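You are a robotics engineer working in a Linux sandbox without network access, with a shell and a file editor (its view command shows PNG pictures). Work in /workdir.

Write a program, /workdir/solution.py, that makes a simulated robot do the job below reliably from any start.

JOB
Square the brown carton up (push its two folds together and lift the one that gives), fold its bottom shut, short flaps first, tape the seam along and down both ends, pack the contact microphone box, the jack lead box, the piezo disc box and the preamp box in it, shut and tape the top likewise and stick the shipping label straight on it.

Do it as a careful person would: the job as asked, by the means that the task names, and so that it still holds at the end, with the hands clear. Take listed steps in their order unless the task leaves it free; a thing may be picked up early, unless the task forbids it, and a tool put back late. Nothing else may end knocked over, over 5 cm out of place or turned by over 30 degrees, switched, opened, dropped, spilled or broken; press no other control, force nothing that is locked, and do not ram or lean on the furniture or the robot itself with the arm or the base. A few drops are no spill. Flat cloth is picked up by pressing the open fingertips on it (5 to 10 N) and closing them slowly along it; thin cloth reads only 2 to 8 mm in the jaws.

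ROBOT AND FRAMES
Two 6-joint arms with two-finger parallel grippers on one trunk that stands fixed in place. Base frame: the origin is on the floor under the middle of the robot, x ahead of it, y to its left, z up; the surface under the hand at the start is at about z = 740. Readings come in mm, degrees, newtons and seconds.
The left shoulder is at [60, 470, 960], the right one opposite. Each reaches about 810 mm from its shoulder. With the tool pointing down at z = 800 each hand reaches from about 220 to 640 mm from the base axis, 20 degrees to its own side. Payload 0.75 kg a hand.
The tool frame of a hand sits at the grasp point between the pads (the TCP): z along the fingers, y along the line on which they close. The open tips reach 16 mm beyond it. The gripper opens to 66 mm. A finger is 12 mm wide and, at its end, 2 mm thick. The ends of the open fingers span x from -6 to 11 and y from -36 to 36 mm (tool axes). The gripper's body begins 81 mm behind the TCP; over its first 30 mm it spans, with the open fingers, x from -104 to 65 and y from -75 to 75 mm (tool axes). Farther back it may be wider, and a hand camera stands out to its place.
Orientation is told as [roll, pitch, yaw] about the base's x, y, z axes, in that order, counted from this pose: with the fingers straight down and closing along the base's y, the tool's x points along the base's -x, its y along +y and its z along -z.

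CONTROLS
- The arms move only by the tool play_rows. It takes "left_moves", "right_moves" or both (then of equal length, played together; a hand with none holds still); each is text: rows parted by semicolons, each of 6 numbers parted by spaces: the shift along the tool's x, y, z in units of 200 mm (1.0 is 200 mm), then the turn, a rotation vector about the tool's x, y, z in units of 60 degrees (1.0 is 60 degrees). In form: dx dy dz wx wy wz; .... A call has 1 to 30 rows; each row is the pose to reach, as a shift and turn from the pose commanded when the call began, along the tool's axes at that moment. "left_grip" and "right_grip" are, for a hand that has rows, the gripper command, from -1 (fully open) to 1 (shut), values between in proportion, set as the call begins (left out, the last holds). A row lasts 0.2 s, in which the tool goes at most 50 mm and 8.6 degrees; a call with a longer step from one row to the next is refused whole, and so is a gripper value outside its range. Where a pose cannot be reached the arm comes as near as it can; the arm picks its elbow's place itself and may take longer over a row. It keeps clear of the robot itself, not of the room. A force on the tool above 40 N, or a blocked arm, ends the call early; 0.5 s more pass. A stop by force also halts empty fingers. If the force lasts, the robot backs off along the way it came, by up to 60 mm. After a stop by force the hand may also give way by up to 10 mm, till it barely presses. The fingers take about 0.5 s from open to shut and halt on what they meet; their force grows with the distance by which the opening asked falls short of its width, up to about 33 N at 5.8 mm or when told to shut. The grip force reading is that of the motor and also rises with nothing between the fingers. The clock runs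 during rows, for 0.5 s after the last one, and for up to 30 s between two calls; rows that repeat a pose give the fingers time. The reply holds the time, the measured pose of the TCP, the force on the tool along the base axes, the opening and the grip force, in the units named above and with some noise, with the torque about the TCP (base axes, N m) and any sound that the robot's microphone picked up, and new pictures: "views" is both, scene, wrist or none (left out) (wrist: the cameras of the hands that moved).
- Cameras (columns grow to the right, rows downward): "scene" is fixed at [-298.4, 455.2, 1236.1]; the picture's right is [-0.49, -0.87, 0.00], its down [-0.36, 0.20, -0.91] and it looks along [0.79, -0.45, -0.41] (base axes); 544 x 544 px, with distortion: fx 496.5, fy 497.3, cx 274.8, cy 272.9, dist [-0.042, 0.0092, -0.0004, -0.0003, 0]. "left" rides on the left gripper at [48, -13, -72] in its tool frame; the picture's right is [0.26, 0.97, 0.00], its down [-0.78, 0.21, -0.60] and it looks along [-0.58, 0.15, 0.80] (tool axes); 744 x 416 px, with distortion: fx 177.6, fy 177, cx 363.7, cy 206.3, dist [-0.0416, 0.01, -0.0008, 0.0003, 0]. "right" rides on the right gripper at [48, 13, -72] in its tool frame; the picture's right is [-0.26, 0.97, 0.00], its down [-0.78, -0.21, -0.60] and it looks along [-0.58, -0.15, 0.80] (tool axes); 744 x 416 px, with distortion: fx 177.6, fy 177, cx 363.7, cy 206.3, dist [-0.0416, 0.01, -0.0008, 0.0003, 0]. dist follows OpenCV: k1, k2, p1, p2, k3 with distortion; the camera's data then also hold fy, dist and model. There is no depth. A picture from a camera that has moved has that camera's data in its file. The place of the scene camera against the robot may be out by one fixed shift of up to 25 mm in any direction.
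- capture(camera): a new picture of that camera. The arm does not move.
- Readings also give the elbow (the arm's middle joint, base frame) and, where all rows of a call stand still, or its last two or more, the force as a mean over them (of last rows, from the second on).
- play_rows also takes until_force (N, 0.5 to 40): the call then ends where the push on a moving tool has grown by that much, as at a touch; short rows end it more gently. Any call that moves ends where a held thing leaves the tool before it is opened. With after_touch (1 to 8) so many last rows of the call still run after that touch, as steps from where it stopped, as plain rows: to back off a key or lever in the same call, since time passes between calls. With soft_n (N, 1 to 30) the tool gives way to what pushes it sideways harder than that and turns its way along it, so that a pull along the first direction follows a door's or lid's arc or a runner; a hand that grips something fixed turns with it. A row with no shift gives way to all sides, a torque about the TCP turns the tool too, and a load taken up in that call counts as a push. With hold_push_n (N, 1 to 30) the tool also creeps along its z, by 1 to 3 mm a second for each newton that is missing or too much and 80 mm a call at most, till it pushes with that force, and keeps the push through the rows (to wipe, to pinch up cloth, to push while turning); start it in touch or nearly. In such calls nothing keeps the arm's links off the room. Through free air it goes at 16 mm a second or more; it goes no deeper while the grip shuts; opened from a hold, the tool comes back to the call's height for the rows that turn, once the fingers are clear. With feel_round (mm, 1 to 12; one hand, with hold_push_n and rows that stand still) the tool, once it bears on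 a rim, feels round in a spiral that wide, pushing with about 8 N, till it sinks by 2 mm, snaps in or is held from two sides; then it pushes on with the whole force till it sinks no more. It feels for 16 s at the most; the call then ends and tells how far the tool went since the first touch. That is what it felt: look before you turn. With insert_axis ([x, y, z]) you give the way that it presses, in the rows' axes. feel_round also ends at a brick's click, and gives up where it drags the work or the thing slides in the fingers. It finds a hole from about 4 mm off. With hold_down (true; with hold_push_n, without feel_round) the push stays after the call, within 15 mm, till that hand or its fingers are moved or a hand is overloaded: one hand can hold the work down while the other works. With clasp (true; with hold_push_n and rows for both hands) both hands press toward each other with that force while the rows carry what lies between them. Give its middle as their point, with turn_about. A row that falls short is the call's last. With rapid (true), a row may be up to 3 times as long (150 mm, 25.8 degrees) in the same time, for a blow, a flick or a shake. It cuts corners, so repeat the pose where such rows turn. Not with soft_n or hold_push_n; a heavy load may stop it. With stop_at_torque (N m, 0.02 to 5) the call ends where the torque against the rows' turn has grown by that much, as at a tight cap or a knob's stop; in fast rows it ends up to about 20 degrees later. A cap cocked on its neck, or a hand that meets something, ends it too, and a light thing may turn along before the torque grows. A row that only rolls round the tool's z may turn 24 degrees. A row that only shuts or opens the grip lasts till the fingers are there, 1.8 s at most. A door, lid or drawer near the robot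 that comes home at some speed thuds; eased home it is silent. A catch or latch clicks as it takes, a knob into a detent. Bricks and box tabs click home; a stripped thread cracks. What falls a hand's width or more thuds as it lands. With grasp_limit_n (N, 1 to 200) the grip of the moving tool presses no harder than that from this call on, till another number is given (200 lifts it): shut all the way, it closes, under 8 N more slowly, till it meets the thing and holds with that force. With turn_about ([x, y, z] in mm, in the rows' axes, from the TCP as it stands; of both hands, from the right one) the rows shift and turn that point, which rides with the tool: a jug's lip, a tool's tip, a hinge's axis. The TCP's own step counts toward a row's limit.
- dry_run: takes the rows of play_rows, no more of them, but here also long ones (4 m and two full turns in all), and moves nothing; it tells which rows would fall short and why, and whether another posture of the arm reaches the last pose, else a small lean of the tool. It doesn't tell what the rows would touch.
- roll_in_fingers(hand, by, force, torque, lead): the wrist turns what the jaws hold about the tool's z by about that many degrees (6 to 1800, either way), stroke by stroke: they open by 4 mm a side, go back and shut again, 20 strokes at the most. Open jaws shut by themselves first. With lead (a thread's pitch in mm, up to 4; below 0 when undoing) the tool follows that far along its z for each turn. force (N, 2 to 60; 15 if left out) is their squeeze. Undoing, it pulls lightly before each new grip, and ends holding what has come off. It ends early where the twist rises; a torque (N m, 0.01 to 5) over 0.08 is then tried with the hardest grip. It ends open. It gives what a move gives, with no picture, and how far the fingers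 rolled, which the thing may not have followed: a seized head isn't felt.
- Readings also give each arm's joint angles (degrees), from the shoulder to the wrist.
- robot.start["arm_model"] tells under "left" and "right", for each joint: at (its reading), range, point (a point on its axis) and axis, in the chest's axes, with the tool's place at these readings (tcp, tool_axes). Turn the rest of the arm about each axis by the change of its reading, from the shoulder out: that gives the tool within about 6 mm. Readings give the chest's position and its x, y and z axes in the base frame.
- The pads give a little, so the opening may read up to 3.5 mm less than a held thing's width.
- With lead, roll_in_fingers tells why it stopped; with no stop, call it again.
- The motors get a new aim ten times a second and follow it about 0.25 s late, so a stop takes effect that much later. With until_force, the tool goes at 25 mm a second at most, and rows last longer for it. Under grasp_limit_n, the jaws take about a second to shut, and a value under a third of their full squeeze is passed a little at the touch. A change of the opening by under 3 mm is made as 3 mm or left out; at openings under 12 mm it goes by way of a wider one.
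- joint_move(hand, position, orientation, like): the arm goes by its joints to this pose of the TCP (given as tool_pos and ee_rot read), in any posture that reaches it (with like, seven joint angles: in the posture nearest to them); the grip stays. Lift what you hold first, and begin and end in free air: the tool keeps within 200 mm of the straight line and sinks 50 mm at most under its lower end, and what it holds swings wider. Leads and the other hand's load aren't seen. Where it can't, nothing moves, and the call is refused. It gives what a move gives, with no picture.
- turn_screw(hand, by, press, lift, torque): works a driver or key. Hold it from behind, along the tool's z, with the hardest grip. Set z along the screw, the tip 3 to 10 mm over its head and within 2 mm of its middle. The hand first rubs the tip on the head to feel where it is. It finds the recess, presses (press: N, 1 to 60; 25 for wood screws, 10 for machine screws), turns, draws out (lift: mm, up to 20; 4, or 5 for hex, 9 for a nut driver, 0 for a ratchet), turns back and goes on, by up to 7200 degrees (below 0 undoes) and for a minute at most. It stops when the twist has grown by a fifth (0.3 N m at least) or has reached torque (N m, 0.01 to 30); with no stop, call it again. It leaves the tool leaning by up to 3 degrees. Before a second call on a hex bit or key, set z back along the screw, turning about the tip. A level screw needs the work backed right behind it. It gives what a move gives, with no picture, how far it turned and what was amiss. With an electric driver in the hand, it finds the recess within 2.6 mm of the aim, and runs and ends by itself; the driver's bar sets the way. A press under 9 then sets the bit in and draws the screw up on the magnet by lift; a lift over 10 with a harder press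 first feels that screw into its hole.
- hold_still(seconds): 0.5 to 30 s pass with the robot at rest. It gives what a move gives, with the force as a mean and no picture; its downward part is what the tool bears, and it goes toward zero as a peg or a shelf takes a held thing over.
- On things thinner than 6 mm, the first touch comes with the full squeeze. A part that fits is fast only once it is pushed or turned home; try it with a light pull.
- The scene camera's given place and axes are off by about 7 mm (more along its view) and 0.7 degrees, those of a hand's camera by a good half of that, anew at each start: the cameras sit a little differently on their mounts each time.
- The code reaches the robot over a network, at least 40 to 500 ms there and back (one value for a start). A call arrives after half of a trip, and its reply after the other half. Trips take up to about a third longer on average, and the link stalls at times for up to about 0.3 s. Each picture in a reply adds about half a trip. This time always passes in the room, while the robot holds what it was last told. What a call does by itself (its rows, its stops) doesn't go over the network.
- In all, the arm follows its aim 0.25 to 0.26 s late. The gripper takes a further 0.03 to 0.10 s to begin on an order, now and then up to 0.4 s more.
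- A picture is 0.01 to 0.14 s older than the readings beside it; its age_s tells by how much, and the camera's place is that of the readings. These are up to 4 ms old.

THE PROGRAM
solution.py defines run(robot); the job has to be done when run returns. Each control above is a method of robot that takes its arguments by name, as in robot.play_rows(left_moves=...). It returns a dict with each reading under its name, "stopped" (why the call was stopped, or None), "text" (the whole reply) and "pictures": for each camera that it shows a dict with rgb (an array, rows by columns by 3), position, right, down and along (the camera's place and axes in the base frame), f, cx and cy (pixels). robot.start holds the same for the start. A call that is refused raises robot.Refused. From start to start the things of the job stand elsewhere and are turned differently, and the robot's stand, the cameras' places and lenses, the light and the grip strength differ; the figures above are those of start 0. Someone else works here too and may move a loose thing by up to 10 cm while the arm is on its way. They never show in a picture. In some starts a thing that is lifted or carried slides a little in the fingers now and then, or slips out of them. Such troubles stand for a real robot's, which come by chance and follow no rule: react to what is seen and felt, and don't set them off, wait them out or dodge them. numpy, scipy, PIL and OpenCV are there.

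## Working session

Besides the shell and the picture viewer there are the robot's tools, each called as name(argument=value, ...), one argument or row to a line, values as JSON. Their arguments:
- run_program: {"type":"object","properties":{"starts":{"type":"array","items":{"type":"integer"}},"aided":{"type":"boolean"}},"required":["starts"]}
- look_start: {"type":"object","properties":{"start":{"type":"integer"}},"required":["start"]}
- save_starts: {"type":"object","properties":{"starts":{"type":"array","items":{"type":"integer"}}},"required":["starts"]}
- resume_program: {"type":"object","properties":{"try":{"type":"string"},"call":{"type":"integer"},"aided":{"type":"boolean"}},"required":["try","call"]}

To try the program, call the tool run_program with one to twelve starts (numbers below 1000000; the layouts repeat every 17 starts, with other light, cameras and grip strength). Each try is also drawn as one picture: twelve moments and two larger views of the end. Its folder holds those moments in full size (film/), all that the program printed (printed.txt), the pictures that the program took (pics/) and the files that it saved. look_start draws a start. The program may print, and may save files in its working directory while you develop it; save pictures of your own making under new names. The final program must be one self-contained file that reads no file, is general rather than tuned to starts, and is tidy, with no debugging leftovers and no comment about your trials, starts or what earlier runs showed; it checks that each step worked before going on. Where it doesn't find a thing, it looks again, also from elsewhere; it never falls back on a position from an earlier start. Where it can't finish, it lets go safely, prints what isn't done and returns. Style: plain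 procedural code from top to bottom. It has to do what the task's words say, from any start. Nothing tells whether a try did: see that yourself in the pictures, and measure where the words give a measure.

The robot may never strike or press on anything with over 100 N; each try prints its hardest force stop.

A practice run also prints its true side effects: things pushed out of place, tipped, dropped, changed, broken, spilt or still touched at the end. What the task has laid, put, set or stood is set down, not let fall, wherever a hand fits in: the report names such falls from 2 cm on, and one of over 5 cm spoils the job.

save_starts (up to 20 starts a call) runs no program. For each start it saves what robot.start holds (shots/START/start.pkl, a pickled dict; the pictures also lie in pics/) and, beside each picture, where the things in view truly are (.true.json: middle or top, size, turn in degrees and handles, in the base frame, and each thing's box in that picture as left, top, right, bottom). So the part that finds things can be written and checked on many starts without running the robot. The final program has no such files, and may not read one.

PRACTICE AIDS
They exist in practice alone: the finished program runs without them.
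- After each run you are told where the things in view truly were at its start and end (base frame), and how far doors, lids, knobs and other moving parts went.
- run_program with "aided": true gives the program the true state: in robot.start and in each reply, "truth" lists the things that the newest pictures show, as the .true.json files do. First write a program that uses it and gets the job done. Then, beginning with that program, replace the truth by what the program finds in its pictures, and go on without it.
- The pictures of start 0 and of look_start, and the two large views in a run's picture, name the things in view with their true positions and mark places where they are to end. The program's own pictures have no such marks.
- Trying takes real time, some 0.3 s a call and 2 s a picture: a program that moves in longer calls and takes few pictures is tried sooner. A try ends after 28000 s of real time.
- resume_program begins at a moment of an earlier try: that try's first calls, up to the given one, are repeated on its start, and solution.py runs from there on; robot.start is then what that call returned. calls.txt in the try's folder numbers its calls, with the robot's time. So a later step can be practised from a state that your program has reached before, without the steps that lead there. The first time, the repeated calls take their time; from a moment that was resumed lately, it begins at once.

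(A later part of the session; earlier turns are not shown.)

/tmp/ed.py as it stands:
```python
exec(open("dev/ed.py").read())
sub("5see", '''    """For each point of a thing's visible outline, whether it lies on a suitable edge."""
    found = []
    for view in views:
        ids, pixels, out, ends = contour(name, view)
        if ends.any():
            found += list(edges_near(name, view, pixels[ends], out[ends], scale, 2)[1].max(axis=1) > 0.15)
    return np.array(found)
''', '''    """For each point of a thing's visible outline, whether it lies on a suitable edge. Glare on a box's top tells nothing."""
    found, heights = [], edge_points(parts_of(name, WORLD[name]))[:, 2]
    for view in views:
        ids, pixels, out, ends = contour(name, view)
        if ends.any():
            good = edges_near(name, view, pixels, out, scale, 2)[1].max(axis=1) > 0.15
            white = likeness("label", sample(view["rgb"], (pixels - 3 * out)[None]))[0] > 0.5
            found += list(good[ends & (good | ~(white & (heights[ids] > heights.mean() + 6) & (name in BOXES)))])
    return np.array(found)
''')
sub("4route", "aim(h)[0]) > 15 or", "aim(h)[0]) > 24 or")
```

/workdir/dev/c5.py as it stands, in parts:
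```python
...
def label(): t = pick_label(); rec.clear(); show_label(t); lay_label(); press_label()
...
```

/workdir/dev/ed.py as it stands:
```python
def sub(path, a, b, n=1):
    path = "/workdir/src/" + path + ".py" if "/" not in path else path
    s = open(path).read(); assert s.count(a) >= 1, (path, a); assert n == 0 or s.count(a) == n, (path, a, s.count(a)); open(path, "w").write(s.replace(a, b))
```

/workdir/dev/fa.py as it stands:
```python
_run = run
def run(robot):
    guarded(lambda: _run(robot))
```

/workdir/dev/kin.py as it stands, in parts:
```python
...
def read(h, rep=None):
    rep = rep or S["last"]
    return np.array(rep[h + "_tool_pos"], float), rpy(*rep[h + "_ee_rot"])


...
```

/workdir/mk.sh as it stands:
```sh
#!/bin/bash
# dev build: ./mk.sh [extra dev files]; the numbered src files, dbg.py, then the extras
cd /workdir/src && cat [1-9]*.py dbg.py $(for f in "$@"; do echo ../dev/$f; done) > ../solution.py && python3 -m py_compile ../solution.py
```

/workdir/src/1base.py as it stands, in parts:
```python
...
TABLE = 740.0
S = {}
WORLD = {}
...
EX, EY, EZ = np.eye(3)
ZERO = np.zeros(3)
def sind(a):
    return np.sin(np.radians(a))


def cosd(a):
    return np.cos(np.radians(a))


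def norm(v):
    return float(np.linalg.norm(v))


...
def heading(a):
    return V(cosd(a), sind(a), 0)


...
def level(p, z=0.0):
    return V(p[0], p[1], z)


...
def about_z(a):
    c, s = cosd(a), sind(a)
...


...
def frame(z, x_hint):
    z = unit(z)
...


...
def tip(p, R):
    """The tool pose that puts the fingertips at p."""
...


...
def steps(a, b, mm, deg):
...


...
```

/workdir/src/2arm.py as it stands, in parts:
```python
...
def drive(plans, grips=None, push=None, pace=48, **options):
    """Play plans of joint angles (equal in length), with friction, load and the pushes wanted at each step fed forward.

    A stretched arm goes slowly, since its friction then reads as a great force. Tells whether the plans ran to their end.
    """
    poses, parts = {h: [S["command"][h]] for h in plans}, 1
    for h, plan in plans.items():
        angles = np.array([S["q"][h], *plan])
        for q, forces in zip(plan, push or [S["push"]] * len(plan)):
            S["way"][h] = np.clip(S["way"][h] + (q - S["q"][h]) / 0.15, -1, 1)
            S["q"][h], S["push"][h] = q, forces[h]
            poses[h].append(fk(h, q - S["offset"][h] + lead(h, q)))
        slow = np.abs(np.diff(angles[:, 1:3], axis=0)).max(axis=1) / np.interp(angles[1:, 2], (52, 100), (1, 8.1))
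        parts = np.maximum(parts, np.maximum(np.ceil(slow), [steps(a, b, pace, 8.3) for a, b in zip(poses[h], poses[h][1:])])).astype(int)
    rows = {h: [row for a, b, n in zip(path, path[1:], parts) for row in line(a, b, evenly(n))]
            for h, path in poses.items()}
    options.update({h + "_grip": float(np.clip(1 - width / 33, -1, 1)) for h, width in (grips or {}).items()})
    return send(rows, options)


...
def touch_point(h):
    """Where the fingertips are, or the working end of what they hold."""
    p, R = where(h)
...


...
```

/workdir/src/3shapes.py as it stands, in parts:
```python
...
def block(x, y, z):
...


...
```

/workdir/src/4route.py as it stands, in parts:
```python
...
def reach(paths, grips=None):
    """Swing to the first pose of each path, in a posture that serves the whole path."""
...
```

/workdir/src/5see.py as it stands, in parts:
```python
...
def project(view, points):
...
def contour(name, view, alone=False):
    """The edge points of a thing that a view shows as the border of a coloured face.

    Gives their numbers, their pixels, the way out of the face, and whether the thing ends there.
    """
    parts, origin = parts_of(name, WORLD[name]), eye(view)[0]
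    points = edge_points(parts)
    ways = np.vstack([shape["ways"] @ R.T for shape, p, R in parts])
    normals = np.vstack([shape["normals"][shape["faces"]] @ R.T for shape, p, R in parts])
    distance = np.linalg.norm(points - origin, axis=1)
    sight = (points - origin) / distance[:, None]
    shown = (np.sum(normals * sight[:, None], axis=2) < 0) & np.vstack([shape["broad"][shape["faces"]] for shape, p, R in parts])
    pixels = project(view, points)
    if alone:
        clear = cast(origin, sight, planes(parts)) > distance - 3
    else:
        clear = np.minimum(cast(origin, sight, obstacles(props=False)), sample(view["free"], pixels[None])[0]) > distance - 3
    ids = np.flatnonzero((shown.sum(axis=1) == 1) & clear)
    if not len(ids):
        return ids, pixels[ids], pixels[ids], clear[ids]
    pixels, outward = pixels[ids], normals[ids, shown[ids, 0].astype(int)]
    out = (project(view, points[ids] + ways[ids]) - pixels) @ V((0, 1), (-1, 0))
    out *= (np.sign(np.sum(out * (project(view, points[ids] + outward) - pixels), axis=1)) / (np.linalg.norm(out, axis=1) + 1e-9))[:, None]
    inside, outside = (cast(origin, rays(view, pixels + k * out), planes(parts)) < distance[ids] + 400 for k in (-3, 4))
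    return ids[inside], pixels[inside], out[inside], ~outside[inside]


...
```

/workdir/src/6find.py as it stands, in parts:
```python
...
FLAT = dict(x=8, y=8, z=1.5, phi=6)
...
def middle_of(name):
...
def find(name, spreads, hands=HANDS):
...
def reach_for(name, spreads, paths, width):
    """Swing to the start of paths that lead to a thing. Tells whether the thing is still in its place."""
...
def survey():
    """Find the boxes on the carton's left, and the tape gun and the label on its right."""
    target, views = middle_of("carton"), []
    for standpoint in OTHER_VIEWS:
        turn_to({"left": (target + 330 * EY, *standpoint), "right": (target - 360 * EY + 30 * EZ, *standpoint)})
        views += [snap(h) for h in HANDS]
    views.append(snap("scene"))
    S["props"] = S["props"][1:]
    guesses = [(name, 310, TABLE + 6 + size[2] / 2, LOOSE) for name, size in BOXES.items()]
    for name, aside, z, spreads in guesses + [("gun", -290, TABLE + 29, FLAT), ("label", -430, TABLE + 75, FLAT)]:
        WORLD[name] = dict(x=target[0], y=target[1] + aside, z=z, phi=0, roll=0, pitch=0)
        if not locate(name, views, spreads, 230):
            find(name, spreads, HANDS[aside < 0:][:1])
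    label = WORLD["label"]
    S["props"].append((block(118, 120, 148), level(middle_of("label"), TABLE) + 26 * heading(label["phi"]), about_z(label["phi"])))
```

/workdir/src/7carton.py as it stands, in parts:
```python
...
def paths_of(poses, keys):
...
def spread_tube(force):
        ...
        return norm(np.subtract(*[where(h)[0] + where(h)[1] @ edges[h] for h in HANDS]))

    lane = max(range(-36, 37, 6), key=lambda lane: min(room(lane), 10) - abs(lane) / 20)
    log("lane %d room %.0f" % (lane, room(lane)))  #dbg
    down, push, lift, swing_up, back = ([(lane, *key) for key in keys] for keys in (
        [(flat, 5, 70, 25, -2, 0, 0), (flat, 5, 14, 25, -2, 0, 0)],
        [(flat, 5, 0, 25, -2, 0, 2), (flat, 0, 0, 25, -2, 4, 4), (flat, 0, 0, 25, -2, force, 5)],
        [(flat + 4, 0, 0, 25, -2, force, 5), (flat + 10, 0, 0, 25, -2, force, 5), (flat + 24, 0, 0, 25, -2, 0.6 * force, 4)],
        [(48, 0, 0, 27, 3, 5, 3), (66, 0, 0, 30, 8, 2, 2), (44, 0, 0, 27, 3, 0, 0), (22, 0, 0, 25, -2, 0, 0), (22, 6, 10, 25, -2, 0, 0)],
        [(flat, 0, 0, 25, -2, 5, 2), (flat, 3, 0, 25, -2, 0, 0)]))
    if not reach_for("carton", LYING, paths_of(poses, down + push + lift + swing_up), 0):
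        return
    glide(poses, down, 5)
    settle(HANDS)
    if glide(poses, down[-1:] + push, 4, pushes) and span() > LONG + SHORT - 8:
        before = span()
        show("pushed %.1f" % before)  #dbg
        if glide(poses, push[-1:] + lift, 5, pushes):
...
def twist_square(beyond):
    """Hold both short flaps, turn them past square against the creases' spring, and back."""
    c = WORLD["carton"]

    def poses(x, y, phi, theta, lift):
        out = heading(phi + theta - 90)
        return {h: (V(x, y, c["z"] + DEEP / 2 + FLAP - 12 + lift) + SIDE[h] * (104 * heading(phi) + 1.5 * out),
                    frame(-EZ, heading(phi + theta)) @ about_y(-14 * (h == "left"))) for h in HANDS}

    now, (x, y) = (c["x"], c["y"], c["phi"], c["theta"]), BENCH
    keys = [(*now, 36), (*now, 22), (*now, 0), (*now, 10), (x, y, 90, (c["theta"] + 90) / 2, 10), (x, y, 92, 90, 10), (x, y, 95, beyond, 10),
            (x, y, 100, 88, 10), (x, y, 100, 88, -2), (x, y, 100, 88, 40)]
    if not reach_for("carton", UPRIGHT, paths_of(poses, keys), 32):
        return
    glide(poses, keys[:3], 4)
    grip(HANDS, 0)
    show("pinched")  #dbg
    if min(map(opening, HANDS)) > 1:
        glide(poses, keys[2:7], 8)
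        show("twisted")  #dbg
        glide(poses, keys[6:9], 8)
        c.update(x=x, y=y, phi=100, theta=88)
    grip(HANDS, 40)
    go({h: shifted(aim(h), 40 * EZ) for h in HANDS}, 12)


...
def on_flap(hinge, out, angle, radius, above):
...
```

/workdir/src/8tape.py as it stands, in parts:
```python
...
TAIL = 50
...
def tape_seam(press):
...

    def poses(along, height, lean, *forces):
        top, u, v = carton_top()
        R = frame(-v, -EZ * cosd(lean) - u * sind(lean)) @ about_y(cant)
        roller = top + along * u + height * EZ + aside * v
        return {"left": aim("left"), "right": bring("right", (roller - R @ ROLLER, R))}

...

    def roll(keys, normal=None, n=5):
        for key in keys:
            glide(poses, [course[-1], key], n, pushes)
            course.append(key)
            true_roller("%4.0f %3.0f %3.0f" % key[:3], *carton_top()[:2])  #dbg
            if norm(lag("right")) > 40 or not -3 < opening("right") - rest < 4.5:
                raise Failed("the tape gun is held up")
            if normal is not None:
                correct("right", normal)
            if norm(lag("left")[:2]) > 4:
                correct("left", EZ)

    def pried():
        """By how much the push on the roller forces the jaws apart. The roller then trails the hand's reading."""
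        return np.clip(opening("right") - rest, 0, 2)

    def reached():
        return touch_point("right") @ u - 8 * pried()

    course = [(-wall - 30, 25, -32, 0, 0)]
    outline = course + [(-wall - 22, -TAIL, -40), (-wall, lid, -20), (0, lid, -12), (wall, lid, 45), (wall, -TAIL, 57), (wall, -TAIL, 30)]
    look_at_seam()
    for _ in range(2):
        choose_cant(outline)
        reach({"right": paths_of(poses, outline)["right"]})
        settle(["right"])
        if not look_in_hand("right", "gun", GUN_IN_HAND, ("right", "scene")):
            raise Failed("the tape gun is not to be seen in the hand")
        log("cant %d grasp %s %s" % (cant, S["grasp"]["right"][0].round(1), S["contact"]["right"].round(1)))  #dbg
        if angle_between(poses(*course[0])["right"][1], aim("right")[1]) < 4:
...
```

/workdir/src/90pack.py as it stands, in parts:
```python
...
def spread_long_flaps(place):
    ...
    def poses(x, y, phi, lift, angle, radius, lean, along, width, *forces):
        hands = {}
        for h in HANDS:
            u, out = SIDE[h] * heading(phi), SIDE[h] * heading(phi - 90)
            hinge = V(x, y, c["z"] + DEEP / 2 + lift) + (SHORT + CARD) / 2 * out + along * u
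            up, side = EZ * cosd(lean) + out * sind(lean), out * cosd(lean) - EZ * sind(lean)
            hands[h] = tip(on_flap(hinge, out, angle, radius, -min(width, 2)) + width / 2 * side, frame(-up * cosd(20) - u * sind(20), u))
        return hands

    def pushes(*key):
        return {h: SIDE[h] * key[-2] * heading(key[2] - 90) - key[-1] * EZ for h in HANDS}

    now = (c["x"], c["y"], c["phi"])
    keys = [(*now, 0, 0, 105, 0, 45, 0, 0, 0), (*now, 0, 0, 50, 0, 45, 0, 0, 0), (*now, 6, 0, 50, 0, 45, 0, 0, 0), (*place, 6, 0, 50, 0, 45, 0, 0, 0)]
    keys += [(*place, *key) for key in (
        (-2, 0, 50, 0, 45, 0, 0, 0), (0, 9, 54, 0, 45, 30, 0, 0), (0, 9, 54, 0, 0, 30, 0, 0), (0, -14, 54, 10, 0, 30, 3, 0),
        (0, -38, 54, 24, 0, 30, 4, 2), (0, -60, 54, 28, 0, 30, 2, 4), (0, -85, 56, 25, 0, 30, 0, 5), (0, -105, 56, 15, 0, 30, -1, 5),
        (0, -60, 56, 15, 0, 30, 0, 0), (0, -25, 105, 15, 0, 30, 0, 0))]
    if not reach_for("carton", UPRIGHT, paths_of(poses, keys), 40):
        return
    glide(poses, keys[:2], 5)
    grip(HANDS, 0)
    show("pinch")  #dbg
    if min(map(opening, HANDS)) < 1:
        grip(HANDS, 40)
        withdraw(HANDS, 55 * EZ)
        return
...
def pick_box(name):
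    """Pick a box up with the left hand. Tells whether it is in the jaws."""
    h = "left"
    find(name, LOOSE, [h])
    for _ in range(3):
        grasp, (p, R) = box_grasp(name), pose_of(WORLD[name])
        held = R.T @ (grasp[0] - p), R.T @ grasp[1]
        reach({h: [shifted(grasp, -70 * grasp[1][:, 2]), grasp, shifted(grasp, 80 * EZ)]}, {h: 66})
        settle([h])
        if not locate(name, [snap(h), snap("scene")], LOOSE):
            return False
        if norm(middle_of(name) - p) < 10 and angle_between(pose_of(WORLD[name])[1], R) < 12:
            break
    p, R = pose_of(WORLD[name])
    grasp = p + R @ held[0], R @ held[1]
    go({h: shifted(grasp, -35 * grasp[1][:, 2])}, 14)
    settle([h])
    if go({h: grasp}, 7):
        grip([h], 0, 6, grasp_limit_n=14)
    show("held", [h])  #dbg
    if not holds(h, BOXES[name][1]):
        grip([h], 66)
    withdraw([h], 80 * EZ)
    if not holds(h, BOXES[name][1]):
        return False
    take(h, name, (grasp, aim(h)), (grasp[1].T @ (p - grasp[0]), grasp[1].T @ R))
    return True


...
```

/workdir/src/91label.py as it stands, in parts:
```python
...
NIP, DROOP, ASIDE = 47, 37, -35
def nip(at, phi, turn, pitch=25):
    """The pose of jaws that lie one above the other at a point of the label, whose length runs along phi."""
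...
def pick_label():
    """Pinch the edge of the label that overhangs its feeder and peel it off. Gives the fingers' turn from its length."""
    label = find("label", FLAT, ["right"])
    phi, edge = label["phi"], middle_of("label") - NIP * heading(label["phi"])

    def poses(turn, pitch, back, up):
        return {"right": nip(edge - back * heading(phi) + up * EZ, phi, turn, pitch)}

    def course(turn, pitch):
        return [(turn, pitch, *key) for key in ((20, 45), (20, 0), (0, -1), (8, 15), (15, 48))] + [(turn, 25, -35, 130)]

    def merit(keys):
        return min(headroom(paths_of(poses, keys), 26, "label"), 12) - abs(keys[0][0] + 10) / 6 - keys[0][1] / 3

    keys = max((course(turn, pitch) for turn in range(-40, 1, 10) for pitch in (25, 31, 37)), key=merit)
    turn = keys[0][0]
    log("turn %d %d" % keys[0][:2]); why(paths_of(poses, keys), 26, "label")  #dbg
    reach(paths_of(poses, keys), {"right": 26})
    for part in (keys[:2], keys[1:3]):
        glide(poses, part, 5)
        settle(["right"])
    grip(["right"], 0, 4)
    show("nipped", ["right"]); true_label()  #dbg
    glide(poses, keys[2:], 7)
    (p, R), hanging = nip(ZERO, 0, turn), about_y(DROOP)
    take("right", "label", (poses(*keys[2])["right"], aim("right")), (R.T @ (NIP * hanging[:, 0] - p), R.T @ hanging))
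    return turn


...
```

```bash
cd /workdir && python3 - <<'E'
exec(open("dev/ed.py").read())
sub("2arm", '''        parts = np.maximum(parts, np.maximum(np.ceil(slow), [steps(a, b, pace, 8.3) for a, b in zip(poses[h], poses[h][1:])])).astype(int)
''', '''        far = [steps(a, b, pace, 8.3) for a, b in zip(poses[h], poses[h][1:])]
        parts = np.maximum(parts, np.maximum(np.ceil(slow), far)).astype(int)
''')
sub("5see", '''    out *= (np.sign(np.sum(out * (project(view, points[ids] + outward) - pixels), axis=1)) / (np.linalg.norm(out, axis=1) + 1e-9))[:, None]
''', '''    sense = np.sign(np.sum(out * (project(view, points[ids] + outward) - pixels), axis=1))
    out *= (sense / (np.linalg.norm(out, axis=1) + 1e-9))[:, None]
''')
sub("7carton", '''(44, 0, 0, 27, 3, 0, 0), (22, 0, 0, 25, -2, 0, 0), (22, 6, 10, 25, -2, 0, 0)],''', '''(44, 0, 0, 27, 3, 0, 0), (22, 0, 0, 25, -2, 0, 0),
         (22, 6, 10, 25, -2, 0, 0)],''')
sub("7carton", '''(x, y, 92, 90, 10), (x, y, 95, beyond, 10),
            (x, y, 100, 88, 10),''', '''(x, y, 92, 90, 10),
            (x, y, 95, beyond, 10), (x, y, 100, 88, 10),''')
sub("8tape", '''(0, lid, -12), (wall, lid, 45), (wall, -TAIL, 57), (wall, -TAIL, 30)]''', '''(0, lid, -12),
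                        (wall, lid, 45), (wall, -TAIL, 57), (wall, -TAIL, 30)]''')
sub("90pack", '''            hands[h] = tip(on_flap(hinge, out, angle, radius, -min(width, 2)) + width / 2 * side, frame(-up * cosd(20) - u * sind(20), u))
''', '''            hands[h] = tip(on_flap(hinge, out, angle, radius, -min(width, 2)) + width / 2 * side,
                           frame(-up * cosd(20) - u * sind(20), u))
''')
sub("90pack", '''    keys = [(*now, 0, 0, 105, 0, 45, 0, 0, 0), (*now, 0, 0, 50, 0, 45, 0, 0, 0), (*now, 6, 0, 50, 0, 45, 0, 0, 0), (*place, 6, 0, 50, 0, 45, 0, 0, 0)]
    keys += [(*place, *key) for key in (
        (-2, 0, 50, 0, 45, 0, 0, 0), (0, 9, 54, 0, 45, 30, 0, 0), (0, 9, 54, 0, 0, 30, 0, 0), (0, -14, 54, 10, 0, 30, 3, 0),
        (0, -38, 54, 24, 0, 30, 4, 2), (0, -60, 54, 28, 0, 30, 2, 4), (0, -85, 56, 25, 0, 30, 0, 5), (0, -105, 56, 15, 0, 30, -1, 5),
        (0, -60, 56, 15, 0, 30, 0, 0), (0, -25, 105, 15, 0, 30, 0, 0))]
''', '''    keys = [(*now, 0, 0, 105, 0, 45, 0, 0, 0), (*now, 0, 0, 50, 0, 45, 0, 0, 0), (*now, 6, 0, 50, 0, 45, 0, 0, 0)]
    keys += [(*place, *key) for key in (
        (6, 0, 50, 0, 45, 0, 0, 0), (-2, 0, 50, 0, 45, 0, 0, 0), (0, 9, 54, 0, 45, 30, 0, 0), (0, 9, 54, 0, 0, 30, 0, 0),
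        (0, -14, 54, 10, 0, 30, 3, 0), (0, -38, 54, 24, 0, 30, 4, 2), (0, -60, 54, 28, 0, 30, 2, 4), (0, -85, 56, 25, 0, 30, 0, 5),
        (0, -105, 56, 15, 0, 30, -1, 5), (0, -60, 56, 15, 0, 30, 0, 0), (0, -25, 105, 15, 0, 30, 0, 0))]
''')
sub("6find", '''    label = WORLD["label"]
    S["props"].append((block(118, 120, 148), level(middle_of("label"), TABLE) + 26 * heading(label["phi"]), about_z(label["phi"])))
''', '''    note_feeder()


def note_feeder():
    """Note the feeder under the label as a thing to keep clear of."""
    phi = WORLD["label"]["phi"]
    S["props"][1:] = [(block(118, 120, 148), level(middle_of("label"), TABLE) + 26 * heading(phi), about_z(phi))]
''')
sub("91label", '''    label = find("label", FLAT, ["right"])
    phi, edge = label["phi"], middle_of("label") - NIP * heading(label["phi"])

    def poses(turn, pitch, back, up):
        return {"right": nip(edge - back * heading(phi) + up * EZ, phi, turn, pitch)}
''', '''    def poses(turn, pitch, back, up):
        phi = WORLD["label"]["phi"]
        return {"right": nip(middle_of("label") - (NIP + back) * heading(phi) + up * EZ, phi, turn, pitch)}
''')
sub("91label", '''    keys = max((course(turn, pitch) for turn in range(-40, 1, 10) for pitch in (25, 31, 37)), key=merit)
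    turn = keys[0][0]
    log("turn %d %d" % keys[0][:2]); why(paths_of(poses, keys), 26, "label")  #dbg
    reach(paths_of(poses, keys), {"right": 26})
''', '''    for _ in range(3):
        find("label", FLAT, ["right"])
        note_feeder()
        keys = max((course(turn, pitch) for turn in range(-40, 1, 10) for pitch in (25, 31, 37)), key=merit)
        log("turn %d %d" % keys[0][:2]); why(paths_of(poses, keys), 26, "label")  #dbg
        if reach_for("label", FLAT, paths_of(poses, keys), 26):
            break
    turn = keys[0][0]
''')
sub("8tape", '''    def poses(along, height, lean, *forces):
''', '''    def poses(along, height, lean, *forces):
        """The roller's place along the seam and over the carton's top, and the gun's lean about it."""
''')
sub("8tape", '''    def roll(keys, normal=None, n=5):
''', '''    def roll(keys, normal=None, n=5):
        """Go on through the keys, trimming the hand's lag but for its part along the normal of the face that is taped."""
''')
E
sed -n '/^def tape_seam/,/^def rips/p' src/8tape.py | sed -n '45,125p'
```

```text
        return touch_point("right") @ u - 8 * pried()

    course = [(-wall - 30, 25, -32, 0, 0)]
    outline = course + [(-wall - 22, -TAIL, -40), (-wall, lid, -20), (0, lid, -12),
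                        (wall, lid, 45), (wall, -TAIL, 57), (wall, -TAIL, 30)]
    look_at_seam()
    for _ in range(2):
        choose_cant(outline)
        reach({"right": paths_of(poses, outline)["right"]})
        settle(["right"])
        if not look_in_hand("right", "gun", GUN_IN_HAND, ("right", "scene")):
            raise Failed("the tape gun is not to be seen in the hand")
        log("cant %d grasp %s %s" % (cant, S["grasp"]["right"][0].round(1), S["contact"]["right"].round(1)))  #dbg
        if angle_between(poses(*course[0])["right"][1], aim("right")[1]) < 4:
            break
    roll([(-wall - 22, -TAIL, -40, 0, 0)], ZERO, 9)
    look_at_seam()
    rest = opening("right")
    roll([(-wall - 10, -TAIL, -40, 0, 0)], ZERO, 3)
    S["heard"] = ""
    for force in press + np.arange(4):
        roll([(-wall, -TAIL, -40, force, 0)], u)
        if rips() or pried() > 0.5:
            break
    felt = reached()
    roll([(-wall, -32, -38, force, -2)], u)
    S["heard"] = ""
    roll([(-wall, -12, -30, force, -2), (-wall, -6, -26, 4, -2)], u)
    along, height = 4 - wall, lid - 5
    for step in range(18):
        last = reached()
        roll([(along, height, -21, 2, -1)], n=3 if step else 5)
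        if reached() - felt > 18:
            break
        if pried() > 0.45 and height < lid + 10:
            height += 3.5
        else:
            along, height = along + 3, min(height, lid) + (2 if reached() - last < 1.5 else 0.5)
    else:
        raise Failed("the tape gun does not get over the carton's edge")
    roll([(max(along + 4, -103), lid, -20, 1.5, 3)], n=3)
    roll([(-80, lid, -18, 1, press)], EZ)
    look_in_hand("right", "gun", GUN_ON_SEAM, ("right", "scene"))
    choose_cant(outline[3:])
    log("cant %d grasp %s %s" % (cant, S["grasp"]["right"][0].round(1), S["contact"]["right"].round(1)))  #dbg
    roll([(-55, lid, -16, 1, press + 1), (-30, lid, -15, 1, press + 1)], EZ)
    hold_from_behind(top, u, v)
    look_at_seam()
    roll([(5, lid, -12, 1, press + 1), (40, lid, -5, 1, press + 2), (70, lid, 12, 1, press + 1)], EZ, 7)
    look_at_seam()
    roll([(92, lid, 28, 0, press - 1)], EZ, 7)
    felt = touch_point("right")
    for more in range(0, 20, 4):
        roll([(wall - 12 + more, lid - 1, 40, 0, 3)], n=4)
        if (felt - touch_point("right"))[2] > 5:
            break
    for more in range(0, 30, 3):
        roll([(wall - 3 + more, -3, 48, -1, 1)], n=3 if more else 5)
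        if (felt - touch_point("right"))[2] > 13:
            break
    else:
        raise Failed("the tape gun does not get over the carton's edge")
    roll([(wall + 1, -8, 53, -3, 1)], n=4)
    look_at_seam()
    choose_cant(outline[5:])
    whole, S["heard"] = rips() > 5 and "snap" not in S["heard"], ""
    force, drift = press + 1.5, np.interp(S["contact"]["right"][0], (130, 155), (0, 7))
    for heights in ((-12, -22, -32, -41, -TAIL), (-32, -14, -23, -32, -41, -TAIL)):
        for height in heights:
            aside = 2 + drift * max(pried(), 1)
            roll([(wall, height, 57, -force, 1)], u, 4)
            force += rips() < 1 + (height < -30) and force < press + 5 and pried() < 1.6
        if rips() > 1 or rips() and pried() >= 1.6:
            break
    whole &= rips() > 0
    roll([(wall, -TAIL, 46, -press / 2, 0), (wall + 2, -TAIL, 36, -press / 2, 0)], u)
    roll([(wall + 30, -TAIL + 10, 32, 0, 0), (wall + 30, lid + 25, 15, 0, 0)], ZERO, 7)
    return whole


def rips():
```

```bash
cd /workdir && python3 - <<'E'
exec(open("dev/ed.py").read())
sub("8tape", '''    roll([(-wall - 22, -TAIL, -40, 0, 0)], ZERO, 9)
''', '''
    # Press the tape's end on and roll up the right wall.
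    roll([(-wall - 22, -TAIL, -40, 0, 0)], ZERO, 9)
''')
sub("8tape", '''    along, height = 4 - wall, lid - 5
''', '''
    # Feel the way over the edge, and follow the seam.
    along, height = 4 - wall, lid - 5
''')
sub("8tape", '''    felt = touch_point("right")
''', '''
    # Go on till the roller sinks behind the other edge.
    felt = touch_point("right")
''')
sub("8tape", '''    force, drift = press + 1.5,''', '''
    # Roll down the left wall, where a gun that pries the jaws apart drifts aside, and tip the gun to cut.
    force, drift = press + 1.5,''')
E
./mk.sh fa.py
```

```text
(no output)
```

run_program(
  starts=[255,256,257,258,259,260,261,262,263,264,265,266],
  aided=true,
)

```text
start 255: the program ran to its end; ended at 1168 s after 711 calls; force stops 0; side effects: none; picture: runs/117_start255/film.png
truly, at the start (base frame, mm): brown carton middle [425.0, 85.0, 742.0], turned -90.0 degrees; contact microphone box middle [418.0, 416.0, 767.0], turned 76.0 degrees; brown carton inside top [382.0, 85.0, 818.0], turned -90.0 degrees; jack lead box middle [453.0, 251.0, 764.0], turned -176.0 degrees; piezo disc box middle [603.0, 314.0, 762.0], turned 47.0 degrees; preamp box middle [312.0, 270.0, 766.0], turned 41.0 degrees; shipping label middle [427.0, -441.0, 815.0], turned -84.0 degrees; brown carton back bottom flap middle [338.0, -65.0, 751.0], turned to 0.0 degrees (shut 90.0, open 0.0); brown carton back wall middle [425.0, -65.0, 751.0], turned to 178.0 degrees (shut 90.0, open 0.0); brown carton right bottom flap middle [342.0, -95.0, 744.0], turned to -0.0 degrees (shut 90.0, open 0.0); order board middle [442.0, 357.0, 744.0], turned -83.0 degrees; brown carton front bottom flap middle [338.0, 85.0, 742.0], turned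 to 0.0 degrees (shut 90.0, open 0.0); brown carton back top flap middle [511.0, -65.0, 751.0], turned to 0.0 degrees (shut 90.0, open 0.0); brown carton left bottom flap middle [342.0, 115.0, 748.0], turned to 0.0 degrees (shut 90.0, open 0.0); brown carton left wall middle [425.0, 115.0, 748.0], turned to 2.0 degrees (shut 90.0, open 0.0); brown carton front top flap middle [511.0, 85.0, 742.0], turned to 0.0 degrees (shut 90.0, open 0.0)
truly, at the end (base frame, mm): brown carton middle [431.0, 19.0, 790.0], turned -40.0 degrees; shipping label middle [358.0, -64.0, 840.0], turned 52.0 degrees; red tape gun middle [441.0, -265.0, 769.0], turned 8.0 degrees; label feeder middle [453.0, -438.0, 777.0], turned -84.0 degrees; order board middle [442.0, 357.0, 744.0], turned -83.0 degrees; brown carton back top flap middle [355.0, -67.0, 838.0], turned to 90.4 degrees (shut 90.0, open 0.0); brown carton right top flap middle [434.0, -82.0, 833.0], turned to 92.3 degrees (shut 90.0, open 0.0); brown carton back wall middle [330.0, -97.0, 790.0], turned to 88.8 degrees (shut 90.0, open 0.0); brown carton right wall middle [463.0, -107.0, 790.0], turned to 91.2 degrees (shut 90.0, open 0.0); brown carton front top flap middle [407.0, -10.0, 838.0], turned to 90.4 degrees (shut 90.0, open 0.0); brown carton left top flap middle [327.0, 5.0, 833.0], turned to 92.1 degrees (shut 90.0, open 0.0); brown carton back bottom flap middle [355.0, -67.0, 742.0], turned to 90.0 degrees (shut 90.0, open 0.0); brown carton left wall middle [299.0, 30.0, 790.0], turned to 91.2 degrees (shut 90.0, open 0.0); brown carton front bottom flap middle [407.0, -10.0, 742.0], turned to 90.0 degrees (shut 90.0, open 0.0)
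truly, parts that move: brown carton back bottom flap turns from 90 (shut) to 0 (open) degrees: 0 at the start, -21.9 to 90.3 on the way, 90 at the end; brown carton back wall turns from 90 (shut) to 0 (open) degrees: 178 at the start, 45 to 178 on the way, 88.8 at the end; brown carton right bottom flap turns from 90 (shut) to 0 (open) degrees: -0 at the start, -0.5 to 151.4 on the way, 89.7 at the end; brown carton front bottom flap turns from 90 (shut) to 0 (open) degrees: 0 at the start, -0.9 to 90.3 on the way, 90 at the end; brown carton back top flap turns from 90 (shut) to 0 (open) degrees: 0 at the start, -53.1 to 90.5 on the way, 90.4 at the end; brown carton left bottom flap turns from 90 (shut) to 0 (open) degrees: 0 at the start, -0.4 to 148.2 on the way, 89.7 at the end; brown carton left wall turns from 90 (shut) to 0 (open) degrees: 2 at the start, 2 to 135 on the way, 91.2 at the end; brown carton front top flap turns from 90 (shut) to 0 (open) degrees: 0 at the start, -54.1 to 90.5 on the way, 90.4 at the end
The carton is packed, taped and labelled.

start 256: the program ran to its end; ended at 1182 s after 718 calls; force stops 0; side effects: none; picture: runs/117_start256/film.png
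truly, at the start (base frame, mm): brown carton middle [475.0, 35.0, 742.0], turned -90.0 degrees; contact microphone box middle [589.0, 403.0, 766.0], turned 26.0 degrees; brown carton inside top [432.0, 35.0, 818.0], turned -90.0 degrees; jack lead box middle [510.0, 260.0, 765.0], turned 84.0 degrees; piezo disc box middle [629.0, 251.0, 760.0], turned -130.0 degrees; preamp box middle [358.0, 365.0, 766.0], turned 18.0 degrees; shipping label middle [500.0, -476.0, 815.0], turned -92.0 degrees; brown carton back bottom flap middle [388.0, -115.0, 751.0], turned to 0.0 degrees (shut 90.0, open 0.0); order board middle [466.0, 313.0, 744.0], turned -99.0 degrees; brown carton front bottom flap middle [388.0, 35.0, 742.0], turned to 0.0 degrees (shut 90.0, open 0.0); brown carton back wall middle [475.0, -115.0, 751.0], turned to 178.0 degrees (shut 90.0, open 0.0); brown carton left bottom flap middle [392.0, 65.0, 748.0], turned to 0.0 degrees (shut 90.0, open 0.0); brown carton left wall middle [475.0, 65.0, 748.0], turned to 2.0 degrees (shut 90.0, open 0.0); brown carton back top flap middle [561.0, -115.0, 751.0], turned to 0.0 degrees (shut 90.0, open 0.0); brown carton front top flap middle [561.0, 35.0, 742.0], turned to 0.0 degrees (shut 90.0, open 0.0); brown carton left top flap middle [557.0, 65.0, 748.0], turned to 0.0 degrees (shut 90.0, open 0.0)
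truly, at the end (base frame, mm): brown carton middle [430.0, 22.0, 790.0], turned -40.0 degrees; shipping label middle [361.0, -64.0, 840.0], turned 51.0 degrees; red tape gun middle [478.0, -307.0, 769.0], turned 7.0 degrees; order board middle [466.0, 313.0, 744.0], turned -99.0 degrees; brown carton back top flap middle [357.0, -67.0, 838.0], turned to 90.4 degrees (shut 90.0, open 0.0); brown carton right top flap middle [434.0, -82.0, 833.0], turned to 91.7 degrees (shut 90.0, open 0.0); brown carton back wall middle [332.0, -96.0, 790.0], turned to 90.7 degrees (shut 90.0, open 0.0); label feeder middle [526.0, -477.0, 777.0], turned -92.0 degrees; brown carton right wall middle [463.0, -106.0, 790.0], turned to 89.3 degrees (shut 90.0, open 0.0); brown carton front top flap middle [406.0, -7.0, 838.0], turned to 90.4 degrees (shut 90.0, open 0.0); brown carton left top flap middle [329.0, 7.0, 833.0], turned to 91.9 degrees (shut 90.0, open 0.0); brown carton left wall middle [300.0, 32.0, 790.0], turned to 89.3 degrees (shut 90.0, open 0.0)
truly, parts that move: brown carton back bottom flap turns from 90 (shut) to 0 (open) degrees: 0 at the start, -11.5 to 90.6 on the way, 90.2 at the end; brown carton front bottom flap turns from 90 (shut) to 0 (open) degrees: 0 at the start, -0.8 to 90.6 on the way, 90.2 at the end; brown carton back wall turns from 90 (shut) to 0 (open) degrees: 178 at the start, 45 to 178 on the way, 90.7 at the end; brown carton left bottom flap turns from 90 (shut) to 0 (open) degrees: 0 at the start, -0.3 to 157.8 on the way, 89.7 at the end; brown carton left wall turns from 90 (shut) to 0 (open) degrees: 2 at the start, 2 to 135 on the way, 89.3 at the end; brown carton back top flap turns from 90 (shut) to 0 (open) degrees: 0 at the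 start, -52.5 to 90.5 on the way, 90.4 at the end; brown carton front top flap turns from 90 (shut) to 0 (open) degrees: 0 at the start, -55.2 to 90.6 on the way, 90.4 at the end; brown carton left top flap turns from 90 (shut) to 0 (open) degrees: 0 at the start, -1.8 to 152.3 on the way, 91.9 at the end
The carton is packed, taped and labelled.

start 257: the program ran to its end; ended at 1294 s after 722 calls; force stops 0; side effects: none; picture: runs/117_start257/film.png
truly, at the start (base frame, mm): brown carton middle [474.0, 85.0, 742.0], turned -90.0 degrees; contact microphone box middle [626.0, 345.0, 767.0], turned 122.0 degrees; brown carton inside top [432.0, 85.0, 818.0], turned -90.0 degrees; jack lead box middle [378.0, 418.0, 765.0], turned 158.0 degrees; piezo disc box middle [503.0, 291.0, 763.0], turned -22.0 degrees; preamp box middle [370.0, 242.0, 762.0], turned 78.0 degrees; shipping label middle [505.0, -426.0, 815.0], turned -98.0 degrees; brown carton back bottom flap middle [388.0, -65.0, 751.0], turned to 0.0 degrees (shut 90.0, open 0.0); brown carton right bottom flap middle [392.0, -95.0, 744.0], turned to -0.0 degrees (shut 90.0, open 0.0); brown carton back wall middle [475.0, -65.0, 751.0], turned to 178.0 degrees (shut 90.0, open 0.0); brown carton front bottom flap middle [388.0, 85.0, 742.0], turned to 0.0 degrees (shut 90.0, open 0.0); brown carton left bottom flap middle [392.0, 115.0, 748.0], turned to 0.0 degrees (shut 90.0, open 0.0); brown carton back top flap middle [561.0, -65.0, 751.0], turned to 0.0 degrees (shut 90.0, open 0.0); red tape gun middle [498.0, -258.0, 769.0], turned 6.0 degrees; brown carton left wall middle [474.0, 115.0, 748.0], turned to 2.0 degrees (shut 90.0, open 0.0); order board middle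 [503.0, 354.0, 744.0], turned -93.0 degrees
truly, at the end (base frame, mm): brown carton middle [431.0, 28.0, 790.0], turned -40.0 degrees; shipping label middle [361.0, -58.0, 840.0], turned 51.0 degrees; red tape gun middle [498.0, -258.0, 769.0], turned 5.0 degrees; order board middle [503.0, 354.0, 744.0], turned -93.0 degrees; label feeder middle [530.0, -429.0, 777.0], turned -98.0 degrees; brown carton back top flap middle [356.0, -60.0, 838.0], turned to 90.5 degrees (shut 90.0, open 0.0); brown carton right top flap middle [434.0, -74.0, 832.0], turned to 93.7 degrees (shut 90.0, open 0.0); brown carton back wall middle [331.0, -89.0, 790.0], turned to 89.4 degrees (shut 90.0, open 0.0); brown carton right wall middle [463.0, -99.0, 790.0], turned to 90.6 degrees (shut 90.0, open 0.0); brown carton left top flap middle [328.0, 13.0, 832.0], turned to 93.5 degrees (shut 90.0, open 0.0); brown carton front top flap middle [406.0, -2.0, 838.0], turned to 90.5 degrees (shut 90.0, open 0.0); brown carton left wall middle [299.0, 38.0, 790.0], turned to 90.6 degrees (shut 90.0, open 0.0); brown carton back bottom flap middle [356.0, -60.0, 742.0], turned to 90.0 degrees (shut 90.0, open 0.0); brown carton front bottom flap middle [406.0, -2.0, 742.0], turned to 90.0 degrees (shut 90.0, open 0.0)
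truly, parts that move: brown carton back bottom flap turns from 90 (shut) to 0 (open) degrees: 0 at the start, -23.6 to 90.4 on the way, 90 at the end; brown carton right bottom flap turns from 90 (shut) to 0 (open) degrees: -0 at the start, -0.1 to 136.8 on the way, 89.7 at the end; brown carton back wall turns from 90 (shut) to 0 (open) degrees: 178 at the start, 45 to 178 on the way, 89.4 at the end; brown carton front bottom flap turns from 90 (shut) to 0 (open) degrees: 0 at the start, 0 to 90.4 on the way, 90 at the end; brown carton left bottom flap turns from 90 (shut) to 0 (open) degrees: 0 at the start, -0.6 to 151.3 on the way, 89.8 at the end; brown carton back top flap turns from 90 (shut) to 0 (open) degrees: 0 at the start, -52.9 to 90.5 on the way, 90.5 at the end; brown carton left wall turns from 90 (shut) to 0 (open) degrees: 2 at the start, 2 to 135 on the way, 90.6 at the end; brown carton left top flap turns from 90 (shut) to 0 (open) degrees: 0 at the start, -1.5 to 155.2 on the way, 93.5 at the end
The carton is packed, taped and labelled.

start 258: the program ran to its end; ended at 1267 s after 722 calls; force stops 0; side effects: none; picture: runs/117_start258/film.png
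truly, at the start (base frame, mm): brown carton middle [425.0, 85.0, 742.0], turned -90.0 degrees; contact microphone box middle [596.0, 409.0, 767.0], turned -77.0 degrees; brown carton inside top [382.0, 85.0, 818.0], turned -90.0 degrees; jack lead box middle [487.0, 449.0, 765.0], turned -171.0 degrees; piezo disc box middle [566.0, 288.0, 763.0], turned -48.0 degrees; preamp box middle [464.0, 299.0, 766.0], turned 98.0 degrees; shipping label middle [448.0, -424.0, 815.0], turned -102.0 degrees; order board middle [464.0, 355.0, 744.0], turned -84.0 degrees; brown carton left bottom flap middle [342.0, 115.0, 748.0], turned to 0.0 degrees (shut 90.0, open 0.0); brown carton back bottom flap middle [338.0, -65.0, 751.0], turned to 0.0 degrees (shut 90.0, open 0.0); brown carton left wall middle [425.0, 115.0, 748.0], turned to 2.0 degrees (shut 90.0, open 0.0); brown carton front bottom flap middle [338.0, 85.0, 742.0], turned to 0.0 degrees (shut 90.0, open 0.0); brown carton back wall middle [425.0, -65.0, 751.0], turned to 178.0 degrees (shut 90.0, open 0.0); brown carton left top flap middle [507.0, 115.0, 748.0], turned to 0.0 degrees (shut 90.0, open 0.0); brown carton front top flap middle [511.0, 85.0, 742.0], turned to 0.0 degrees (shut 90.0, open 0.0); brown carton back top flap middle [511.0, -65.0, 751.0], turned to 0.0 degrees (shut 90.0, open 0.0)
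truly, at the end (base frame, mm): brown carton middle [429.0, 23.0, 790.0], turned -39.0 degrees; shipping label middle [361.0, -62.0, 840.0], turned 52.0 degrees; red tape gun middle [418.0, -262.0, 769.0], turned 10.0 degrees; label feeder middle [473.0, -429.0, 777.0], turned -102.0 degrees; order board middle [464.0, 355.0, 744.0], turned -84.0 degrees; brown carton back top flap middle [354.0, -65.0, 838.0], turned to 90.3 degrees (shut 90.0, open 0.0); brown carton right top flap middle [434.0, -79.0, 833.0], turned to 91.1 degrees (shut 90.0, open 0.0); brown carton back wall middle [330.0, -95.0, 790.0], turned to 88.8 degrees (shut 90.0, open 0.0); brown carton right wall middle [463.0, -103.0, 790.0], turned to 91.2 degrees (shut 90.0, open 0.0); brown carton front top flap middle [405.0, -7.0, 838.0], turned to 90.3 degrees (shut 90.0, open 0.0); brown carton left top flap middle [326.0, 6.0, 834.0], turned to 90.2 degrees (shut 90.0, open 0.0); brown carton left wall middle [296.0, 31.0, 790.0], turned to 91.2 degrees (shut 90.0, open 0.0)
truly, parts that move: brown carton left bottom flap turns from 90 (shut) to 0 (open) degrees: 0 at the start, -0.1 to 156.8 on the way, 89.8 at the end; brown carton back bottom flap turns from 90 (shut) to 0 (open) degrees: 0 at the start, -23.9 to 90.5 on the way, 90.1 at the end; brown carton left wall turns from 90 (shut) to 0 (open) degrees: 2 at the start, 2 to 135 on the way, 91.2 at the end; brown carton front bottom flap turns from 90 (shut) to 0 (open) degrees: 0 at the start, -1.4 to 90.5 on the way, 90.1 at the end; brown carton back wall turns from 90 (shut) to 0 (open) degrees: 178 at the start, 45 to 178 on the way, 88.8 at the end; brown carton left top flap turns from 90 (shut) to 0 (open) degrees: 0 at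 the start, -1.7 to 151 on the way, 90.2 at the end; brown carton front top flap turns from 90 (shut) to 0 (open) degrees: 0 at the start, -54.2 to 90.4 on the way, 90.3 at the end; brown carton back top flap turns from 90 (shut) to 0 (open) degrees: 0 at the start, -52.6 to 90.4 on the way, 90.3 at the end
The carton is packed, taped and labelled.

start 259: the program ran to its end; ended at 1432 s after 720 calls; force stops 0; side effects: none; picture: runs/117_start259/film.png
truly, at the start (base frame, mm): brown carton middle [425.0, 85.0, 742.0], turned -90.0 degrees; contact microphone box middle [535.0, 446.0, 767.0], turned 92.0 degrees; brown carton inside top [382.0, 85.0, 818.0], turned -90.0 degrees; jack lead box middle [384.0, 455.0, 765.0], turned 76.0 degrees; piezo disc box middle [552.0, 274.0, 763.0], turned -151.0 degrees; preamp box middle [358.0, 351.0, 766.0], turned -29.0 degrees; shipping label middle [425.0, -417.0, 815.0], turned -87.0 degrees; order board middle [426.0, 363.0, 744.0], turned -93.0 degrees; brown carton back bottom flap middle [338.0, -65.0, 751.0], turned to 0.0 degrees (shut 90.0, open 0.0); brown carton front bottom flap middle [338.0, 85.0, 742.0], turned to 0.0 degrees (shut 90.0, open 0.0); brown carton left bottom flap middle [342.0, 115.0, 748.0], turned to 0.0 degrees (shut 90.0, open 0.0); brown carton back wall middle [425.0, -65.0, 751.0], turned to 178.0 degrees (shut 90.0, open 0.0); brown carton left wall middle [425.0, 115.0, 748.0], turned to 2.0 degrees (shut 90.0, open 0.0); brown carton back top flap middle [511.0, -65.0, 751.0], turned to 0.0 degrees (shut 90.0, open 0.0); brown carton front top flap middle [511.0, 85.0, 742.0], turned to 0.0 degrees (shut 90.0, open 0.0); brown carton left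 top flap middle [507.0, 115.0, 748.0], turned to 0.0 degrees (shut 90.0, open 0.0)
truly, at the end (base frame, mm): brown carton middle [428.0, 13.0, 790.0], turned -40.0 degrees; shipping label middle [354.0, -68.0, 840.0], turned 49.0 degrees; label feeder middle [451.0, -415.0, 777.0], turned -87.0 degrees; order board middle [426.0, 363.0, 744.0], turned -93.0 degrees; red tape gun middle [440.0, -262.0, 769.0], turned 11.0 degrees; brown carton back top flap middle [350.0, -71.0, 838.0], turned to 90.4 degrees (shut 90.0, open 0.0); brown carton right top flap middle [430.0, -87.0, 833.0], turned to 92.0 degrees (shut 90.0, open 0.0); brown carton back wall middle [325.0, -100.0, 790.0], turned to 88.2 degrees (shut 90.0, open 0.0); brown carton right wall middle [458.0, -113.0, 790.0], turned to 91.8 degrees (shut 90.0, open 0.0); brown carton front top flap middle [404.0, -16.0, 838.0], turned to 90.3 degrees (shut 90.0, open 0.0); brown carton back bottom flap middle [350.0, -71.0, 742.0], turned to 90.0 degrees (shut 90.0, open 0.0); brown carton left top flap middle [323.0, 0.0, 830.0], turned to 96.8 degrees (shut 90.0, open 0.0); brown carton left wall middle [295.0, 26.0, 790.0], turned to 91.8 degrees (shut 90.0, open 0.0); brown carton front bottom flap middle [404.0, -16.0, 742.0], turned to 90.0 degrees (shut 90.0, open 0.0)
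truly, parts that move: brown carton back bottom flap turns from 90 (shut) to 0 (open) degrees: 0 at the start, -16.7 to 90.4 on the way, 90 at the end; brown carton front bottom flap turns from 90 (shut) to 0 (open) degrees: 0 at the start, -1.5 to 90.5 on the way, 90 at the end; brown carton left bottom flap turns from 90 (shut) to 0 (open) degrees: 0 at the start, -0.1 to 153.4 on the way, 89.8 at the end; brown carton back wall turns from 90 (shut) to 0 (open) degrees: 178 at the start, 45 to 178 on the way, 88.2 at the end; brown carton left wall turns from 90 (shut) to 0 (open) degrees: 2 at the start, 2 to 135 on the way, 91.8 at the end; brown carton back top flap turns from 90 (shut) to 0 (open) degrees: 0 at the start, -53.5 to 90.6 on the way, 90.4 at the end; brown carton front top flap turns from 90 (shut) to 0 (open) degrees: 0 at the start, -52 to 90.4 on the way, 90.3 at the end; brown carton left top flap turns from 90 (shut) to 0 (open) degrees: 0 at the start, -2 to 164.5 on the way, 96.8 at the end
The carton is packed, taped and labelled.

start 260: the program ran to its end; ended at 1286 s after 700 calls; force stops 0; side effects: none; picture: runs/117_start260/film.png
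truly, at the start (base frame, mm): brown carton middle [425.0, 85.0, 742.0], turned -90.0 degrees; contact microphone box middle [535.0, 412.0, 767.0], turned -105.0 degrees; brown carton inside top [382.0, 85.0, 818.0], turned -90.0 degrees; jack lead box middle [349.0, 453.0, 763.0], turned 117.0 degrees; piezo disc box middle [431.0, 240.0, 762.0], turned -80.0 degrees; preamp box middle [400.0, 323.0, 766.0], turned -79.0 degrees; shipping label middle [445.0, -431.0, 815.0], turned -95.0 degrees; brown carton back bottom flap middle [338.0, -65.0, 751.0], turned to 0.0 degrees (shut 90.0, open 0.0); order board middle [439.0, 347.0, 744.0], turned -88.0 degrees; brown carton back wall middle [425.0, -65.0, 751.0], turned to 178.0 degrees (shut 90.0, open 0.0); brown carton front bottom flap middle [338.0, 85.0, 742.0], turned to 0.0 degrees (shut 90.0, open 0.0); brown carton left bottom flap middle [342.0, 115.0, 748.0], turned to 0.0 degrees (shut 90.0, open 0.0); brown carton left wall middle [425.0, 115.0, 748.0], turned to 2.0 degrees (shut 90.0, open 0.0); brown carton back top flap middle [511.0, -65.0, 751.0], turned to 0.0 degrees (shut 90.0, open 0.0); red tape gun middle [445.0, -257.0, 769.0], turned 6.0 degrees; brown carton front top flap middle [511.0, 85.0, 742.0], turned to 0.0 degrees (shut 90.0, open 0.0)
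truly, at the end (base frame, mm): brown carton middle [429.0, 20.0, 790.0], turned -40.0 degrees; shipping label middle [360.0, -63.0, 840.0], turned 51.0 degrees; order board middle [439.0, 347.0, 744.0], turned -88.0 degrees; red tape gun middle [447.0, -256.0, 769.0], turned 6.0 degrees; label feeder middle [471.0, -433.0, 777.0], turned -95.0 degrees; brown carton back top flap middle [351.0, -66.0, 838.0], turned to 90.4 degrees (shut 90.0, open 0.0); brown carton right top flap middle [431.0, -81.0, 832.0], turned to 94.0 degrees (shut 90.0, open 0.0); brown carton back wall middle [327.0, -96.0, 790.0], turned to 88.6 degrees (shut 90.0, open 0.0); brown carton right wall middle [459.0, -107.0, 790.0], turned to 91.4 degrees (shut 90.0, open 0.0); brown carton front top flap middle [404.0, -10.0, 838.0], turned to 90.4 degrees (shut 90.0, open 0.0); brown carton left top flap middle [324.0, 6.0, 832.0], turned to 92.9 degrees (shut 90.0, open 0.0); brown carton left wall middle [296.0, 31.0, 790.0], turned to 91.4 degrees (shut 90.0, open 0.0)
truly, parts that move: brown carton back bottom flap turns from 90 (shut) to 0 (open) degrees: 0 at the start, -18 to 90.4 on the way, 90.1 at the end; brown carton back wall turns from 90 (shut) to 0 (open) degrees: 178 at the start, 45 to 178 on the way, 88.6 at the end; brown carton front bottom flap turns from 90 (shut) to 0 (open) degrees: 0 at the start, -1.1 to 90.4 on the way, 90 at the end; brown carton left bottom flap turns from 90 (shut) to 0 (open) degrees: 0 at the start, -1.1 to 151.1 on the way, 89.8 at the end; brown carton left wall turns from 90 (shut) to 0 (open) degrees: 2 at the start, 2 to 135 on the way, 91.4 at the end; brown carton back top flap turns from 90 (shut) to 0 (open) degrees: 0 at the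 start, -52.8 to 90.6 on the way, 90.4 at the end; brown carton front top flap turns from 90 (shut) to 0 (open) degrees: 0 at the start, -55.8 to 90.5 on the way, 90.4 at the end; brown carton left top flap turns from 90 (shut) to 0 (open) degrees: 0 at the start, -1.4 to 158.5 on the way, 92.9 at the end
The carton is packed, taped and labelled.

start 261: the program ran to its end; ended at 1357 s after 724 calls; force stops 0; side effects: none; picture: runs/117_start261/film.png
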